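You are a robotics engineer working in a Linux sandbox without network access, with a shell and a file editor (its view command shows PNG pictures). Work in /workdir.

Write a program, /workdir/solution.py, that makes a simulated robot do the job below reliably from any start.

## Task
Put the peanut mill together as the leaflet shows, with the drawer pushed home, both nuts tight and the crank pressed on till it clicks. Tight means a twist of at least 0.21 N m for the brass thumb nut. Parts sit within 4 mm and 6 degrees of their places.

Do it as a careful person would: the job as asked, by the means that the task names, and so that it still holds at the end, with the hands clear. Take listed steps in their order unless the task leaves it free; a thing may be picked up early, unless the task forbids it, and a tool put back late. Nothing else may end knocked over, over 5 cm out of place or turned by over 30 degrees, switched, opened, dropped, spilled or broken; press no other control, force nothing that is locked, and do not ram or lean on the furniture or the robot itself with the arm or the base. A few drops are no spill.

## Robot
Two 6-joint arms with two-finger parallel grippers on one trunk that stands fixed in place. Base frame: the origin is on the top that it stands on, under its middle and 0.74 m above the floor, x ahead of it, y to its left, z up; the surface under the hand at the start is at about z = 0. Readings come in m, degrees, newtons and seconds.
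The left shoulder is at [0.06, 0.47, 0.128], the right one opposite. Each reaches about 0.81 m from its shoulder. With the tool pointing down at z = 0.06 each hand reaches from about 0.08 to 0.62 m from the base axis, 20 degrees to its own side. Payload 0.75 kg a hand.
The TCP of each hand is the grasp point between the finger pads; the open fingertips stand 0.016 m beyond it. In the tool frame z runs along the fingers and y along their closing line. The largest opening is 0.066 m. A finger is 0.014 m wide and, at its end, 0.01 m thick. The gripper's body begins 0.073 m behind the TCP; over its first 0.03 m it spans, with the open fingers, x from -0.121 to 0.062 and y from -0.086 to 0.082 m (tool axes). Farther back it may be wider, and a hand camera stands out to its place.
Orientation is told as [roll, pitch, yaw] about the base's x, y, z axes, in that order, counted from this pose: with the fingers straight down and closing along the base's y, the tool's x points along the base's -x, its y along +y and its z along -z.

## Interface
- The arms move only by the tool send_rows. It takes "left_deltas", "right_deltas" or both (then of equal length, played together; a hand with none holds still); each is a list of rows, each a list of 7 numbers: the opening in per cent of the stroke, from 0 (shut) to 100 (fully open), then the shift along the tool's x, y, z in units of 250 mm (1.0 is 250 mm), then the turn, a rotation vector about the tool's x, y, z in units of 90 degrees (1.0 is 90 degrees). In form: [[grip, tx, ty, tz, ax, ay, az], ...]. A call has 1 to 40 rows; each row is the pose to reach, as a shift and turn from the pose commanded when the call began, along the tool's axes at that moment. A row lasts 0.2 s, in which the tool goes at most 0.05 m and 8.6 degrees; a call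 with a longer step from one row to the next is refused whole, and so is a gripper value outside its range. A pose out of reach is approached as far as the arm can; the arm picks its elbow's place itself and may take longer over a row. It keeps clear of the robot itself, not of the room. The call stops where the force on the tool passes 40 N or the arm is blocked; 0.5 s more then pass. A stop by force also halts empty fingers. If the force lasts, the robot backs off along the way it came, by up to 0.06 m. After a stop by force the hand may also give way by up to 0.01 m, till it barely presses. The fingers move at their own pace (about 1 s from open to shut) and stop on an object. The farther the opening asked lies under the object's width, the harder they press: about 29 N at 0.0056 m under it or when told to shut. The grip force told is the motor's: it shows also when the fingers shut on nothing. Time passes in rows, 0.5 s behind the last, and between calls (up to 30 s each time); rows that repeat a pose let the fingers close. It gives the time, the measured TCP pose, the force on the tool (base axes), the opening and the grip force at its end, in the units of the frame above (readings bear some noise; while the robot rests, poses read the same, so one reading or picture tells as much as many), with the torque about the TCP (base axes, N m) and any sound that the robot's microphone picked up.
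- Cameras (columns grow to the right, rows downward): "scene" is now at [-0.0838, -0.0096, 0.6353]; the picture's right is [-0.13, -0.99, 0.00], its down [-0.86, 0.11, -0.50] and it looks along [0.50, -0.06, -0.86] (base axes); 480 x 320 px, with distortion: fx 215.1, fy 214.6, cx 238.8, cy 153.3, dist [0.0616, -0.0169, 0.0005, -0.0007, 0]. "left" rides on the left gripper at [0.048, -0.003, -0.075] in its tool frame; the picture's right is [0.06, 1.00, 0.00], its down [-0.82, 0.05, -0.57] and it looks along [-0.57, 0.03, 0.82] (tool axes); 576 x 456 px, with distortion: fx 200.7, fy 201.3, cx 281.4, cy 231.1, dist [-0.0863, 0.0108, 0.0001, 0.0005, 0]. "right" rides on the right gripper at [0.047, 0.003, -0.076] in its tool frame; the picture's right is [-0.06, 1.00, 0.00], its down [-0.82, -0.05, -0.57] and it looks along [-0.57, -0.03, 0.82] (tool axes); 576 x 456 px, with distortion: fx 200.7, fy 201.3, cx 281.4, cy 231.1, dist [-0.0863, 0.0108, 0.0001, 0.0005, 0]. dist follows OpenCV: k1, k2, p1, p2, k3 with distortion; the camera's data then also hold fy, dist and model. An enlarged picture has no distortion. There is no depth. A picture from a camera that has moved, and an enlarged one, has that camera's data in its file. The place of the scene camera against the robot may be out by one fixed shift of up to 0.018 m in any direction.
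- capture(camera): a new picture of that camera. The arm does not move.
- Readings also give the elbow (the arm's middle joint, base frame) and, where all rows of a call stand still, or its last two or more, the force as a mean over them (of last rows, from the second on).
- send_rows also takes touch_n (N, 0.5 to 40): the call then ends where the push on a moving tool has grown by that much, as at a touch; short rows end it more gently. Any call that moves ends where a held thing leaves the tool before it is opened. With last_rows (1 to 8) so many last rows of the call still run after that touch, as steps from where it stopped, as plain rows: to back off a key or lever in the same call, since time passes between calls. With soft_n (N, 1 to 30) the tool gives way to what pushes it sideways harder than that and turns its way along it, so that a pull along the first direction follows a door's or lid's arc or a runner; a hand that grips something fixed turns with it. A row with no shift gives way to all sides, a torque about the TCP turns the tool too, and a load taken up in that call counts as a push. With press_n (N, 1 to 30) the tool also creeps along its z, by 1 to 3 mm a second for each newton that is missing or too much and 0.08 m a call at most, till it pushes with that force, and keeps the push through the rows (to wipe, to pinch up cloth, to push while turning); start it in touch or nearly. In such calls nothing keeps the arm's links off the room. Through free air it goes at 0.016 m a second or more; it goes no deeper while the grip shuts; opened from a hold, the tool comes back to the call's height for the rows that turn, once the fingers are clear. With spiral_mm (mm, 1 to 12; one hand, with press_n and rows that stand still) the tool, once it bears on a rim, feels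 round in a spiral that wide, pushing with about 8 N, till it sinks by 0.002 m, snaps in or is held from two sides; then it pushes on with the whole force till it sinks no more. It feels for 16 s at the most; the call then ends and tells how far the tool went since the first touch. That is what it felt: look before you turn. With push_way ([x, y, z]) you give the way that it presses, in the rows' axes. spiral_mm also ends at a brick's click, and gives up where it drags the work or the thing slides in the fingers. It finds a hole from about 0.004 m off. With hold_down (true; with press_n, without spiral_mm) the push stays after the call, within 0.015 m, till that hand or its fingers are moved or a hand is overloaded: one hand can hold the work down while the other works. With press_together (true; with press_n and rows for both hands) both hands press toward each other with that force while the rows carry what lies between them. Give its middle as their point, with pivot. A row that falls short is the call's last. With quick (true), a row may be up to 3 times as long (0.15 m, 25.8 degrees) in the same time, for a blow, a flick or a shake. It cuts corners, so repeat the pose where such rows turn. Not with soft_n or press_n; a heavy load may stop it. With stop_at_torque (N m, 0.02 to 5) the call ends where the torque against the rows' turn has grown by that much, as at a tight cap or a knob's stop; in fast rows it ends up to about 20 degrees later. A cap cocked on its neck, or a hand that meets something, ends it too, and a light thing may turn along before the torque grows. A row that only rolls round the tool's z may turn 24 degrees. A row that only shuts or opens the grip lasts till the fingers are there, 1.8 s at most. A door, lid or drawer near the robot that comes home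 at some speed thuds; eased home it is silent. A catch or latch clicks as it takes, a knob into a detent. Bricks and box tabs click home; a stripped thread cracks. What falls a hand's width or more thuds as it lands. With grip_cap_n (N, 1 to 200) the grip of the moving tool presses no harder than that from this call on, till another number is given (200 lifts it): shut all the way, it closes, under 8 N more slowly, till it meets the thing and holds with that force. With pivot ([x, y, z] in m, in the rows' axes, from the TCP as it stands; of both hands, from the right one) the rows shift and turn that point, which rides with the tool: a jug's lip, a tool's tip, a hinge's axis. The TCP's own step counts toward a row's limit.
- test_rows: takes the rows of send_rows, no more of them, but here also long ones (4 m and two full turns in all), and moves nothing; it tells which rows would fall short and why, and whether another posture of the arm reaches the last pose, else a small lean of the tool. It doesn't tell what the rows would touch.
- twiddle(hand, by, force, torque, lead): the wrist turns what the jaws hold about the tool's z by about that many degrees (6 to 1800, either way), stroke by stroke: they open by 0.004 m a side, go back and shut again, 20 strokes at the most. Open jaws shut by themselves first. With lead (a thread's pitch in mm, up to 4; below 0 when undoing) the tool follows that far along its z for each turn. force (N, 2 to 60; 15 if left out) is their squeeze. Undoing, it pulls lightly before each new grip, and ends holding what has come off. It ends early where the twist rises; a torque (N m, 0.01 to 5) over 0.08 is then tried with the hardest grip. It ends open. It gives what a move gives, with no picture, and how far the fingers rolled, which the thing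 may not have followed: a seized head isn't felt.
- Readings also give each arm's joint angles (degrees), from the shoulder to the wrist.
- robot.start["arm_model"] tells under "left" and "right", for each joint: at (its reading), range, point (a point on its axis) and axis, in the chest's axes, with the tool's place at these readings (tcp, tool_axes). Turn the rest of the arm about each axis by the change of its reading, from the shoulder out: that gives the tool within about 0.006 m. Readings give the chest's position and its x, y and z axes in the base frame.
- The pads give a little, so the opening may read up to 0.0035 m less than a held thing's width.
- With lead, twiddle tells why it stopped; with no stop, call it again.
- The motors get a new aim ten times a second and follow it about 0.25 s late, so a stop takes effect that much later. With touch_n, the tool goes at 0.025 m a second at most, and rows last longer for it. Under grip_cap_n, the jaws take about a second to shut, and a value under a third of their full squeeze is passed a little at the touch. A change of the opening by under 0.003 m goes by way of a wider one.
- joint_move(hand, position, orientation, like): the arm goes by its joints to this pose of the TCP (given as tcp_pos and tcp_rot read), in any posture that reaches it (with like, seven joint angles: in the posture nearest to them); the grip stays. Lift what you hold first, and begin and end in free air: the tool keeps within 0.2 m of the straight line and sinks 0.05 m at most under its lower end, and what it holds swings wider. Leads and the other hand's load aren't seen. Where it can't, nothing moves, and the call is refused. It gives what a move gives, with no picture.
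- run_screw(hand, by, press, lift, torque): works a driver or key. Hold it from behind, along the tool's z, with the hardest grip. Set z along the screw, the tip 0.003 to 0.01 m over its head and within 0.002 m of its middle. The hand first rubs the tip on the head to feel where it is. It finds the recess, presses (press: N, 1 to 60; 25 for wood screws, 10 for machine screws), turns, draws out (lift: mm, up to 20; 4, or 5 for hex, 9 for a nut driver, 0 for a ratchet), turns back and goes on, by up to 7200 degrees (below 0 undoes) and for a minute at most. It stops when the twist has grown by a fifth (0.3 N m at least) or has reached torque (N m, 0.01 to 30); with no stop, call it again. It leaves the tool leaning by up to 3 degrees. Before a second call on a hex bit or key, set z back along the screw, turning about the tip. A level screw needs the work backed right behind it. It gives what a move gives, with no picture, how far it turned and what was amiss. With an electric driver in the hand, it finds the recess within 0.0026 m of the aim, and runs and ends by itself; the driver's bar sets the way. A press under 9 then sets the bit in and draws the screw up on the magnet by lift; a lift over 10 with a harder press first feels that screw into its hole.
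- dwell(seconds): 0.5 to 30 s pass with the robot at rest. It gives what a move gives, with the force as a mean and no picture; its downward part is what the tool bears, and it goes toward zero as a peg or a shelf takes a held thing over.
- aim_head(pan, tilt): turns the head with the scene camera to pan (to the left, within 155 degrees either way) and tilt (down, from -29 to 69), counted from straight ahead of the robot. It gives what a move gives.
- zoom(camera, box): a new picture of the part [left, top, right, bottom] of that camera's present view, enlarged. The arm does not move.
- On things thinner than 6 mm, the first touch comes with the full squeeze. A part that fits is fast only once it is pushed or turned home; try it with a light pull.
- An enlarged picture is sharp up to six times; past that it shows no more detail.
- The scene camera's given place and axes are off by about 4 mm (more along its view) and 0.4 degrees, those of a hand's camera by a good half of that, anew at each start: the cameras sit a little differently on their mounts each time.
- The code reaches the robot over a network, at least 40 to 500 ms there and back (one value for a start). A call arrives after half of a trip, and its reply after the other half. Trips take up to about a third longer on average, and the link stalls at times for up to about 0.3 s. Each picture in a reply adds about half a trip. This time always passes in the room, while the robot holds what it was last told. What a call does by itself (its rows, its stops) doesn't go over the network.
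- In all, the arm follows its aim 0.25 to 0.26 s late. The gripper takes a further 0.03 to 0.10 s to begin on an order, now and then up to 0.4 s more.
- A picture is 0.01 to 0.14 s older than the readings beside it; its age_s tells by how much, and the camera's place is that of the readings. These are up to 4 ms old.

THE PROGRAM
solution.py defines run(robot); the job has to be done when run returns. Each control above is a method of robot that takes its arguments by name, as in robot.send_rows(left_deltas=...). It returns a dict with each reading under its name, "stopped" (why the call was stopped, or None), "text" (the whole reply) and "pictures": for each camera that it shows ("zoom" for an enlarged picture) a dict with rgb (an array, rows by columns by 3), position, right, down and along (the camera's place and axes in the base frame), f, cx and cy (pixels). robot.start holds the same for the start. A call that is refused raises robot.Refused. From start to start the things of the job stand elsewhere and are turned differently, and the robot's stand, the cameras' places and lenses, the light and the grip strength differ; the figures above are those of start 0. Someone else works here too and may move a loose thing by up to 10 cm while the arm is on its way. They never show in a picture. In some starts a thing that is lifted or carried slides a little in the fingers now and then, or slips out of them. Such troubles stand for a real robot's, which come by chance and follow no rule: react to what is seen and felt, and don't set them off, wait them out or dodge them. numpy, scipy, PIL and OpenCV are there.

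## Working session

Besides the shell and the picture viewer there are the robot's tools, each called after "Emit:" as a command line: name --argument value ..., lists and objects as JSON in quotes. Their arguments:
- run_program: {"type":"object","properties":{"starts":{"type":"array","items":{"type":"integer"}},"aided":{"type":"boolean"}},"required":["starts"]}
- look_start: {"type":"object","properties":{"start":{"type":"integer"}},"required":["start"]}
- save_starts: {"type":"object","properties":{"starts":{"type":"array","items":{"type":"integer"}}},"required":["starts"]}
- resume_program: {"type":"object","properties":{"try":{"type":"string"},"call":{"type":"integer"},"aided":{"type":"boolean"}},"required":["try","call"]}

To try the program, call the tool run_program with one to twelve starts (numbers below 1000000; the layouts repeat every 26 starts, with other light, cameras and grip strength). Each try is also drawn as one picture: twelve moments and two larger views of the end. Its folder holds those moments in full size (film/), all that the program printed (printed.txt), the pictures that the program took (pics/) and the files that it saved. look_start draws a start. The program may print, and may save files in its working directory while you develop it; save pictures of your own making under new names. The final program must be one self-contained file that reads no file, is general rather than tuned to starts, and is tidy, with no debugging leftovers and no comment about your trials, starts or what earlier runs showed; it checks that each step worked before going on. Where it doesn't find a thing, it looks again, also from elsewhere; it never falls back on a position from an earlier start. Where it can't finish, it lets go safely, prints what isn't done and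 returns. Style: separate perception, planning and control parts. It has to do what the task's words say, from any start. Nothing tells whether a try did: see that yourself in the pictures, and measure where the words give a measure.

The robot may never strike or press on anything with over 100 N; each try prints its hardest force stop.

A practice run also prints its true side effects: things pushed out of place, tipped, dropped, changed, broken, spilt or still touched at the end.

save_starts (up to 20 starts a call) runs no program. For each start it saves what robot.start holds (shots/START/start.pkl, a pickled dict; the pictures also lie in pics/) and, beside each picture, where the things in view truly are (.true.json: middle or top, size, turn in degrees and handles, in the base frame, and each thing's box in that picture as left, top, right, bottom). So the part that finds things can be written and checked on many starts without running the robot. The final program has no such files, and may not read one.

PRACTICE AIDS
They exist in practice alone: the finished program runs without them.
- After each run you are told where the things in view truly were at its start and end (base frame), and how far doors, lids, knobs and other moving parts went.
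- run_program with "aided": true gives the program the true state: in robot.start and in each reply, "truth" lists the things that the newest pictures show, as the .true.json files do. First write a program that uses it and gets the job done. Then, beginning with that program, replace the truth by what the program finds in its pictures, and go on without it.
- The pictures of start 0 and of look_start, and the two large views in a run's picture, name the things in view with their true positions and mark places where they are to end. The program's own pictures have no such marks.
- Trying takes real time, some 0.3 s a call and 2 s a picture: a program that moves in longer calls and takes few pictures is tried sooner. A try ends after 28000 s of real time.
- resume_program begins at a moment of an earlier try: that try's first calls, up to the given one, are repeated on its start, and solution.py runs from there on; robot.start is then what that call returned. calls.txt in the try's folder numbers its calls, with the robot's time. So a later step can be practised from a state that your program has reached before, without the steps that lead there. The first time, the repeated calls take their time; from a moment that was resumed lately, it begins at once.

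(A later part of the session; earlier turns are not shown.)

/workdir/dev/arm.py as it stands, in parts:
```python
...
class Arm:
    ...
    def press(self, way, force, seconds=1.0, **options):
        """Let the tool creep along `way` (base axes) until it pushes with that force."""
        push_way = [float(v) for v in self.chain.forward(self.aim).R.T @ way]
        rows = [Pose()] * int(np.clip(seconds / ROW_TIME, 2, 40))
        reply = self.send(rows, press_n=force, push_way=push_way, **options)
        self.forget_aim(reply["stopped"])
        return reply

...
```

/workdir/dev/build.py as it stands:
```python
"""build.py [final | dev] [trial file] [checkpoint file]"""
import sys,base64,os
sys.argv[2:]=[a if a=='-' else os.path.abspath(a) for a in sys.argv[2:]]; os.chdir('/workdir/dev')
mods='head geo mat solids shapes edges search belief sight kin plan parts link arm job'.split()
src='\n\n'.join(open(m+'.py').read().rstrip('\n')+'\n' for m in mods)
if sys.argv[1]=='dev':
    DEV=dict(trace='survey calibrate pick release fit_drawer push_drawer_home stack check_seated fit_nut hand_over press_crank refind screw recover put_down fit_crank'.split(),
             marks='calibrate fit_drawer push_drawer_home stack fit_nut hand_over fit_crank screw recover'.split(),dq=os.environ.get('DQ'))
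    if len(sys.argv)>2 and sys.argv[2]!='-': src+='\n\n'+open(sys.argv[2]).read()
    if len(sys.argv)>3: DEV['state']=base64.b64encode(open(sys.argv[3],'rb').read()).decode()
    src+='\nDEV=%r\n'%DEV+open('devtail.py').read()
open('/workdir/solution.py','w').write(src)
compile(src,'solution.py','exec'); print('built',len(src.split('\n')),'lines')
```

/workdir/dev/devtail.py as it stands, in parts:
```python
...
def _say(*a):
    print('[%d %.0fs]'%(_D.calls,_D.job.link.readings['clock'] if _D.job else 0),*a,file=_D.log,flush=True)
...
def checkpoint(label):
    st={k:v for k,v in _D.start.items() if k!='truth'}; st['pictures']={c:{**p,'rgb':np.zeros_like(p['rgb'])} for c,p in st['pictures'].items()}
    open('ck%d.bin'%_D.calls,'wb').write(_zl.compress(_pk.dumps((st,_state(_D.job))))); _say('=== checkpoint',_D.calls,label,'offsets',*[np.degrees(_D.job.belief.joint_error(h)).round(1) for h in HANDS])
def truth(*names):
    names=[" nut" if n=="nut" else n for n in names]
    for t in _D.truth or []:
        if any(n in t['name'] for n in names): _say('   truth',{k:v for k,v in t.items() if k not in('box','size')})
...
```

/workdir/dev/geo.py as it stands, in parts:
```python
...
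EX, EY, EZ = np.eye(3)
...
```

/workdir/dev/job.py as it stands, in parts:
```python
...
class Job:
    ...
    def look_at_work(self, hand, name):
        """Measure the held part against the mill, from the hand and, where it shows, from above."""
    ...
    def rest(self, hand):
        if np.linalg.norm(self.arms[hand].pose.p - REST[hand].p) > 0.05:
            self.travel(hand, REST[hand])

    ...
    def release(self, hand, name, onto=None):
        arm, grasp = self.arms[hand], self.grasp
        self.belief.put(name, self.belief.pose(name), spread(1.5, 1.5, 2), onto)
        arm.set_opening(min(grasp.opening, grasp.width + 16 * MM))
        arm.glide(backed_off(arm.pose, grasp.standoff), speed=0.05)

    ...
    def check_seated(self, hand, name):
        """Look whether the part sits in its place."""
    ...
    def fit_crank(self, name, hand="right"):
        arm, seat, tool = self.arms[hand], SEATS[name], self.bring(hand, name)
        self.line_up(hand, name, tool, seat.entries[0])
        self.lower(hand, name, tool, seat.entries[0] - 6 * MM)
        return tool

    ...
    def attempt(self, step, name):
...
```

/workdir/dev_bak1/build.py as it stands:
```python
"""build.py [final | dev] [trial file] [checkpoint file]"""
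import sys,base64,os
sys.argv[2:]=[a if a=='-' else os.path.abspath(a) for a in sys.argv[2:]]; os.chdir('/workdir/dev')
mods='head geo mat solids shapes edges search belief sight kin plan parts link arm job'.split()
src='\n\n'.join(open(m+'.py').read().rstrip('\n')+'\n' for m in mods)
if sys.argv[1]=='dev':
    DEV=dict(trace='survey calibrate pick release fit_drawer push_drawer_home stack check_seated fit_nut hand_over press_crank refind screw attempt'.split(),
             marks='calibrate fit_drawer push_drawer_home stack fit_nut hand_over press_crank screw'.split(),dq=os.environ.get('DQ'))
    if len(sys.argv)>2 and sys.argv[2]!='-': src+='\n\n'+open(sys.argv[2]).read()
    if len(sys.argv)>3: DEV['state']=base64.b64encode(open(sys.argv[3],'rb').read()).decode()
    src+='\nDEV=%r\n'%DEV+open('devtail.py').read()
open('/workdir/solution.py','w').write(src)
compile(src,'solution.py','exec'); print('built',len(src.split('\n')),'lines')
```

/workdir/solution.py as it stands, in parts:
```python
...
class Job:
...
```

```bash
cd /workdir && cat dev/kin.py dev/plan.py dev/off.py; cat lg; cat /tmp/tr.py; ls runs
```

```text
# ----------------------------------------------------------------------------
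# Planning: arm kinematics
# ----------------------------------------------------------------------------
class Chain:
    """Forward and inverse kinematics of one arm, in the base frame, with six joint angles in radians."""

    MOVING = [0, 1, 3, 4, 5, 6]

    def __init__(self, start, hand):
        model = start["arm_model"][hand]
        chest = Pose(start["chest position"], Rotation.from_matrix(np.array(start["chest axes"]).T).as_matrix())
        self.rest = np.radians(model["at"])[self.MOVING]
        self.limits = np.radians(model["range"])[self.MOVING]
        self.points = chest(np.array(model["point"])[self.MOVING])
        self.axes = unit(np.array(model["axis"])[self.MOVING] @ chest.R.T)
        self.tool = chest * Pose(model["tcp"], Rotation.from_matrix(np.array(model["tool_axes"]).T).as_matrix())
        self.shoulder = self.points[1]

    def links(self, q):
        """The tool's pose and each joint's point and axis."""
        turns = Rotation.from_rotvec(self.axes * (q - self.rest)[:, None]).as_matrix()
        R, p = np.eye(3), np.zeros(3)
        points, axes = np.zeros((6, 3)), np.zeros((6, 3))
        for j, turn in enumerate(turns):
            points[j], axes[j] = R @ self.points[j] + p, R @ self.axes[j]
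            R = R @ turn
            p = points[j] - R @ self.points[j]
        return Pose(p, R) * self.tool, points, axes

    def forward(self, q):
        return self.links(q)[0]

    def jacobian(self, q):
        tool, points, axes = self.links(q)
        return np.c_[np.cross(axes, tool.p - points), axes].T

    def natural(self, pose):
        """The joint angles that give the pose with the elbow up and the forearm not rolled over, or None."""
        wrist = pose.p - 0.2 * pose.R[:, 2] - self.shoulder
        q = np.radians([0, 0, 90, 0, 70, 0])
        q[0] = np.arctan2(wrist[1], wrist[0]) * np.sign(self.axes[0, 2])
        tool, _, axes = self.links(q)
        q[5] = rotvec_of(rot_between(pose.R[:, 2], tool.R[:, 2]) @ pose.R @ tool.R.T) @ axes[5]
        return self.inverse(pose, q)

    def inverse(self, pose, q):
        """The joint angles nearest to q that give the pose, or None."""
        scale = vec(1, 1, 1, 0.2, 0.2, 0.2)
        for _ in range(40):
            error = pose.minus(self.forward(q)) * scale
            if np.linalg.norm(error) < 1e-6:
                inside = np.all(q > self.limits[:, 0] + 0.02) and np.all(q < self.limits[:, 1] - 0.02)
                return q if inside else None
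            J = self.jacobian(q) * scale[:, None]
            step = np.linalg.solve(J.T @ J + 1e-6 * np.eye(6), J.T @ error)
            q = q + step * min(1.0, 0.4 / np.abs(step).max())
        return None


def read_pose(readings, hand):
    turn = Rotation.from_euler("xyz", readings[hand + "_tcp_rot"], degrees=True).as_matrix()
    return Pose(readings[hand + "_tcp_pos"], turn @ TOOL_DOWN)
# ----------------------------------------------------------------------------
# Planning: paths, clearance and grasps
# ----------------------------------------------------------------------------
ROW_TIME = 0.2
SAG_ROOM = 18 * MM
AWKWARD = 12.0
SHARED_AREA = vec(0.06, -0.06), vec(0.16, 0.06)
PINCH = vec(2.5, 0, 9) * MM


def tool_axes(azimuth, lean=0.0, roll=0.0):
    """Fingers that point down and lean toward the azimuth; with no roll the camera is on the low side."""
    return about(EZ, azimuth) @ about(EY, -lean) @ TOOL_DOWN @ about(EZ, roll)


def bearing(source, target):
    return np.degrees(np.arctan2(target[1] - source[1], target[0] - source[0]))


def straight_path(chain, q, goal, speed, goal_angles=None):
    """Joint angles, one set for each row, that take the tool along a straight line and ease in and out."""
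    start = chain.forward(q)
    end = chain.inverse(goal, q) if goal_angles is None else goal_angles
    if end is None:
        raise Trouble("a pose is out of reach")
    length = max(np.linalg.norm(goal.p - start.p), 0.2 * np.abs(end - q).max())
    count = int(1.3 * length / (speed * ROW_TIME)) + 2
    path = []
    for t in np.arange(1, count + 1) / count:
        share = 0.4 * t + 0.3 * (1 - np.cos(np.pi * t))
        between = q + share * (end - q)
        R = chain.forward(between).R
        along = unit(start.R[:, 2] + share * (goal.R[:, 2] - start.R[:, 2]))
        angles = chain.inverse(Pose(start.p + share * (goal.p - start.p), rot_between(R[:, 2], along) @ R), between)
        path.append(between if angles is None or np.abs(angles - between).max() > 0.8 else angles)
    return path


class Planner:
    """Judges poses of a hand against the arm's reach and against everything that is known to stand around."""

    def __init__(self, sight):
        self.sight, self.belief, self.chains = sight, sight.belief, sight.link.chains
        feet = [Thing(ARM_FOOT, Pose(chain.shoulder * vec(1, 1, 0))) for chain in self.chains.values()]
        self.fixtures = np.concatenate([thing.cloud(10 * MM) for thing in (Thing(POLE, Pose()), *feet)])

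    def obstacles(self, *without):
        return np.concatenate([self.fixtures] + [thing.cloud(8 * MM) for thing in self.sight.things(*without)])

    @staticmethod
    def clearance(solids, pose, obstacles):
        near = obstacles[np.linalg.norm(obstacles - pose.p, axis=1) < 0.26]
        local = pose.inv()(near)
        return min(solid.distance(local).min(initial=0.1) for solid in solids)

    def strain(self, hand, pose):
        """A cost that grows toward the limits of the arm's reach and toward a straight wrist."""
        q = self.chains[hand].natural(pose)
        if q is None:
            return np.inf
        elbow, forearm, wrist, roll = np.abs(np.degrees(q[2:]))
        excess = vec((55 - elbow) / 15, (elbow - 150) / 15, (forearm - 60) / 30, (22 - wrist) / 10, (roll - 150) / 10)
        return np.sum(np.maximum(excess, 0) ** 2)

    def cost(self, hand, poses, gap, obstacles):
        """How awkward it is for the hand to take these poses."""
        solids, total = gripper(gap), 0.0
        for pose in poses:
            room = min(self.clearance(solids[:2], pose, obstacles) + 8 * MM, self.clearance(solids[2:], pose, obstacles),
                       min(pose(solid.corners)[:, 2].min() for solid in solids[2:]) - 15 * MM)
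            total += self.strain(hand, pose) + (max(0.0, 20 * MM - room) / (7 * MM)) ** 2
        return total

    def best_grasp(self, hand, name, part, later_cost=lambda grasp: 0.0):
        """The least awkward way to take the part at that pose, and its cost."""
        obstacles = self.obstacles(hand, name)
        rated = [(grasp.penalty + later_cost(grasp) + self.cost(
            hand, [part * grasp.tool, backed_off(part * grasp.tool, grasp.standoff)], grasp.opening, obstacles), grasp)
            for grasp in grasps_for(name)]
        return min(rated, key=lambda pair: pair[0])

    def reaches(self, hand, name):
        return self.best_grasp(hand, name, self.belief.pose(name))[0] < AWKWARD

    def meeting_place(self, name, giver, taker, view):
        """A bare spot of the table that both hands reach, and the giver's azimuth there."""
        (x0, y0), (x1, y1) = SHARED_AREA
        obstacles, disc = self.obstacles(name, *HANDS), level_steps(np.linspace(-22, 22, 7) * MM)[:, :3]
        rated = []
        for spot in (Pose((x, y, 0)) for x in np.arange(x0, x1, 0.01) for y in np.arange(y0, y1, 0.01)):
            room = np.linalg.norm(obstacles[obstacles[:, 2] < 0.06, :2] - spot.p[:2], axis=1).min()
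            bare = view.has_colour(view.project(spot(disc)), WALNUT).mean()
            reach = max(np.linalg.norm((spot.p - chain.shoulder)[:2]) for chain in self.chains.values())
            rated.append((reach - min(room, 0.045) - 0.05 * bare, spot))
        best = []
        for _, spot in sorted(rated, key=lambda pair: pair[0])[:8:2]:
            (giving, grasp), (taking, _) = (self.best_grasp(hand, name, spot) for hand in (giver, taker))
            best.append((giving + taking, spot, bearing(grasp.tool.R[:, 0], (0, 0))))
        return min(best, key=lambda entry: entry[0])[1:]

    def route(self, hand, goal, load=None):
        """Joint angles that take the hand up and across to a place over the goal, clear of everything."""
        chain, q = self.chains[hand], self.belief.angles[hand] + self.belief.joint_error(hand)
        start = chain.forward(q)
        solids, obstacles = gripper(FULL_GAP), self.obstacles(hand, load)
        if load is not None:
            solids = solids + [Block(start.inv()(self.sight.thing(load).cloud(20 * MM)) / MM, UNKNOWN)]
        for height in min(start.p[2], goal.p[2]) + np.r_[-1, np.arange(0, 0.25, 0.015)]:
            ends = [Pose(np.r_[pose.p[:2], max(pose.p[2], height)], pose.R)
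                    for pose in (start, goal.shifted(SAG_ROOM * EZ))]
            first, last = chain.inverse(ends[0], q), chain.natural(ends[1])
            if first is None or last is None:
                break
            across = straight_path(chain, first, ends[1], 0.13, last)
            rooms = [self.clearance(solids, chain.forward(angles), obstacles) for angles in (first, *across)]
            if min(rooms) >= min(25 * MM, rooms[0] - 3 * MM, rooms[-1] - 3 * MM) and min(rooms) > 4 * MM:
                return (straight_path(chain, q, ends[0], 0.1) if ends[0].p[2] > start.p[2] else []) + across
        raise Trouble(f"there is no free way for the {hand} hand")
"""offline replay: from off import *; job,view=load(run,call)"""
import pickle,zlib,glob,json,os,sys,time,types
MODS='head geo mat solids shapes edges search belief sight kin plan parts link arm job'.split()
for _m in MODS: exec(compile(open(f'/workdir/dev/{_m}.py').read(),_m,'exec'))
np.set_printoptions(suppress=True,precision=2,linewidth=190)
def loadpic(path):
    p=json.load(open(path[:-4]+'.json')); p['rgb']=cv2.imread(path)[:,:,::-1].copy()
    for k in ('position','right','down','along'): p[k]=np.array(p[k])
    return p
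def restore(job,s):
    b=job.belief; b.x,b.P,b.slots,b.parent,b.angles=s['x'].copy(),s['P'].copy(),s['slots'],s['parent'],s['angles']; b.nominal={k:Pose(*v) for k,v in s['nominal'].items()}
    job.link.readings={**job.link.readings,**{h+'_finger_gap':g for h,g in s['gaps'].items()}}; vars(job).update(s['extra'])
def rundir(run): return glob.glob('/workdir/runs/%03d_*'%run)[0] if isinstance(run,int) else '/workdir/runs/'+run
def jobof(run,ck=None):
    d=rundir(run); st,s=pickle.loads(zlib.decompress(open(d+'/ck%d.bin'%ck if ck else glob.glob(d+'/ck*.bin')[0],'rb').read()))
    job=Job(types.SimpleNamespace(start=st)); restore(job,s); return job
def views(run): return pickle.load(open(rundir(run)+'/views.pkl','rb'))
def load(run,call):
    job=jobof(run); V=views(run); k=[v[0] for v in V].index(call); restore(job,pickle.loads(V[k][2]))
    files=sorted(f for f in glob.glob(rundir(run)+'/pics/*zoom.png'))
    view=View(loadpic(files[k-len(V)]),V[k][1]); view.pose=job.belief.pose(view.camera); return job,view
def draw(view,things,others=(),scale=1.5,img=None,col=(0,255,0)):
    if img is None: img=cv2.resize(view.rgb[:,:,::-1].copy(),None,fx=scale,fy=scale,interpolation=cv2.INTER_CUBIC)
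    for t in things:
        o=Outline(view,t,[x for x in list(things)+list(others) if x is not t])
        if len(o):
            for p in (o.in_picture(t.pose)[0]+.5)*scale-.5: cv2.circle(img,(int(p[0]*16),int(p[1]*16)),14,col,-1,cv2.LINE_AA,4)
    return img
def tile(ims,cols,out='/tmp/m.png'):
    h=max(i.shape[0] for i in ims); w=max(i.shape[1] for i in ims); M=np.zeros(((len(ims)+cols-1)//cols*h,cols*w,3),np.uint8)
    for k,i in enumerate(ims):
        r,c=divmod(k,cols); M[r*h:r*h+i.shape[0],c*w:c*w+i.shape[1]]=i
    cv2.imwrite(out,M)
def s6(s): return '%s %s'%((s[:3]*1000).round(1),np.degrees(s[3:]).round(1))
def p6(P): return s6(np.r_[P.p,rotvec_of(P.R)])
#!/bin/bash
# lg run from to [width] : compact log
f=$(ls -d /workdir/runs/$1*/log.txt | head -1)
sed 's/  */ /g; s/\[ /[/g; s/ \]/]/g; s/-0\. /0 /g; s/\([0-9]\)\. /\1 /g; s/\([0-9]\)\.\]/\1]/g; s/ f[0-9]* [0-9.]*s$//' $f | { [ -z "$DQ" ] && sed 's/ dq .*//' || cat; } | awk -v a=${2:-0} -v b=${3:-99999} '{ if (match($0,/^\[[0-9]+ /)) n=substr($0,2,RLENGTH-2)+0; if (n>=a && n<=b) print }' | cut -c1-${4:-200}
def trial(robot):
    job=Job(robot); hand='left'; name='near nut'; arm=job.arms[hand]; seat=SEATS[name]
    firm=24.5*MM; loose=35*MM; h=100.3
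    def tool(h): return job.belief.pose('body')*pinching((0,82,h+15),tool_axes(-90),PINCH*EZ)
    def tr():
        job.link.call('capture',camera='scene'); _say('   nut',[(t['yaw'],t['foot_top_z'][0]) for t in _D.truth if 'thumb' in t['name'] and t['centre'][2]>.05])
    def back():
        az=bearing((job.belief.pose('body').inv()*arm.pose).R[:,0],(0,0)); arm.roll(tool(h),(wrap(az+50),loose),(0.1,0.0))
    tr()
    for tq,step in ((0.22,4),(0.27,4),(0.32,4),(0.38,4),(0.32,12),(0.38,12),(0.45,12),(0.55,12)):
        back(); P=arm.pose
        r=arm.send([Pose(R=about(EZ,a)) for a in np.arange(0,61,step)],stop_at_torque=tq); arm.forget_aim(r['stopped'])
        _say('   tq',tq,step,'turned',_s6(arm.pose.minus(P)),r['left_wrist_torque']); tr()
    for tq in (0.3,0.5):
        back(); P=arm.pose
        r=job.link.call('twiddle',hand=hand,by=30,force=15,torque=tq,lead=1.25); arm.forget_aim(False); _say('   turned',_s6(arm.pose.minus(P))); tr()
002_start0
003_start0
004_start0
005_start0
006_start1
006_start10
006_start11
006_start12
006_start2
006_start3
006_start4
006_start5
006_start6
006_start7
006_start8
006_start9
007_start0
008_start0
009_start0
010_start0
011_start0
012_start0
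013_start0
014_start0
014_start1
015_start1
016_start1
017_start1
018_start1
019_start1
020_start1
021_start1
```

```bash
cd /workdir && cat > /tmp/tr.py <<'EOF'
def trial(robot):
    job=Job(robot)
    for n in ('near nut','far nut'):
        job.attempt(job.fit_nut,n); truth('nut')
    job.rest('left')
    job.attempt(job.stack,'cover'); truth('cover')
    tool=job.fit_crank('crank'); truth('crank')
    checkpoint('before press')
    arm=job.arms['right']
    for f in (8,14,20,28):
        r=arm.press(-EZ,f,2.0); _say(r['text'][-300:]); job.look_at_work('right','crank'); truth('crank')
        if 'click' in r['text']: break
    job.release('right','crank','body'); job.check_seated('right','crank'); job.rest('right')
EOF
python3 dev/build.py dev /tmp/tr.py runs/014_start1/ck105.bin
```

```text
built 1857 lines
```

Emit:
resume_program --try "014_start1" --call 105 --aided true

```text
start 1: the program ran to its end; ended at 966 s after 216 calls; force stops 0; side effects: none; picture: runs/022_start1/film.png
truly, at the start (base frame, m): peanut mill body middle [0.236, 0.06, 0.063], turned -77.0 degrees; mill drawer middle [0.214, 0.291, 0.027], turned -85.0 degrees; grinding ring middle [0.067, -0.158, 0.015], turned -98.0 degrees; grinding spindle middle [0.144, -0.32, 0.063], turned -98.0 degrees; mill hopper middle [0.255, -0.244, 0.032], turned -98.0 degrees; hopper cover middle [0.16, -0.201, 0.017], turned -98.0 degrees; brass thumb nut middle [0.095, 0.313, 0.013], turned -85.0 degrees; brass thumb nut middle [0.1, 0.249, 0.013], turned -85.0 degrees; mill crank middle [0.06, -0.275, 0.031], turned -98.0 degrees; peanut mill leaflet middle [0.453, 0.084, 0.133], turned -90.0 degrees; mill parts tray middle [0.155, -0.241, 0.017], turned -98.0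 degrees; large pastry sheet middle [0.444, -0.42, 0.016]; drawer tray middle [0.182, 0.288, 0.007], turned -85.0 degrees; blue pastry board middle [0.48, -0.42, 0.008], turned -90.0 degrees
truly, at the end (base frame, m): peanut mill body middle [0.236, 0.061, 0.063], turned -77.0 degrees; mill drawer middle [0.224, 0.056, 0.037], turned -77.0 degrees; grinding ring middle [0.245, 0.062, 0.085], turned -27.0 degrees; grinding spindle middle [0.245, 0.062, 0.135], turned -175.0 degrees; mill hopper middle [0.246, 0.062, 0.123], turned 102.0 degrees; hopper cover middle [0.245, 0.061, 0.158], turned -28.0 degrees; brass thumb nut middle [0.264, -0.017, 0.11], turned 147.0 degrees; brass thumb nut middle [0.227, 0.143, 0.11], turned -142.0 degrees; mill crank middle [0.254, 0.026, 0.206], turned -76.0 degrees; large pastry sheet middle [0.444, -0.42, 0.016]; finished pastry roll middle [0.465, 0.44, 0.014], turned -87.0 degrees; drawer tray middle [0.182, 0.288, 0.007], turned -85.0 degrees; mill parts tray middle [0.155, -0.241, 0.017], turned -98.0 degrees; blue pastry board middle [0.48, -0.42, 0.008], turned -90.0 degrees; small brown tray middle [0.495, 0.44, 0.011], turned -90.0 degrees; finished pastry roll middle [0.523, 0.44, 0.014], turned -94.0 degrees
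```

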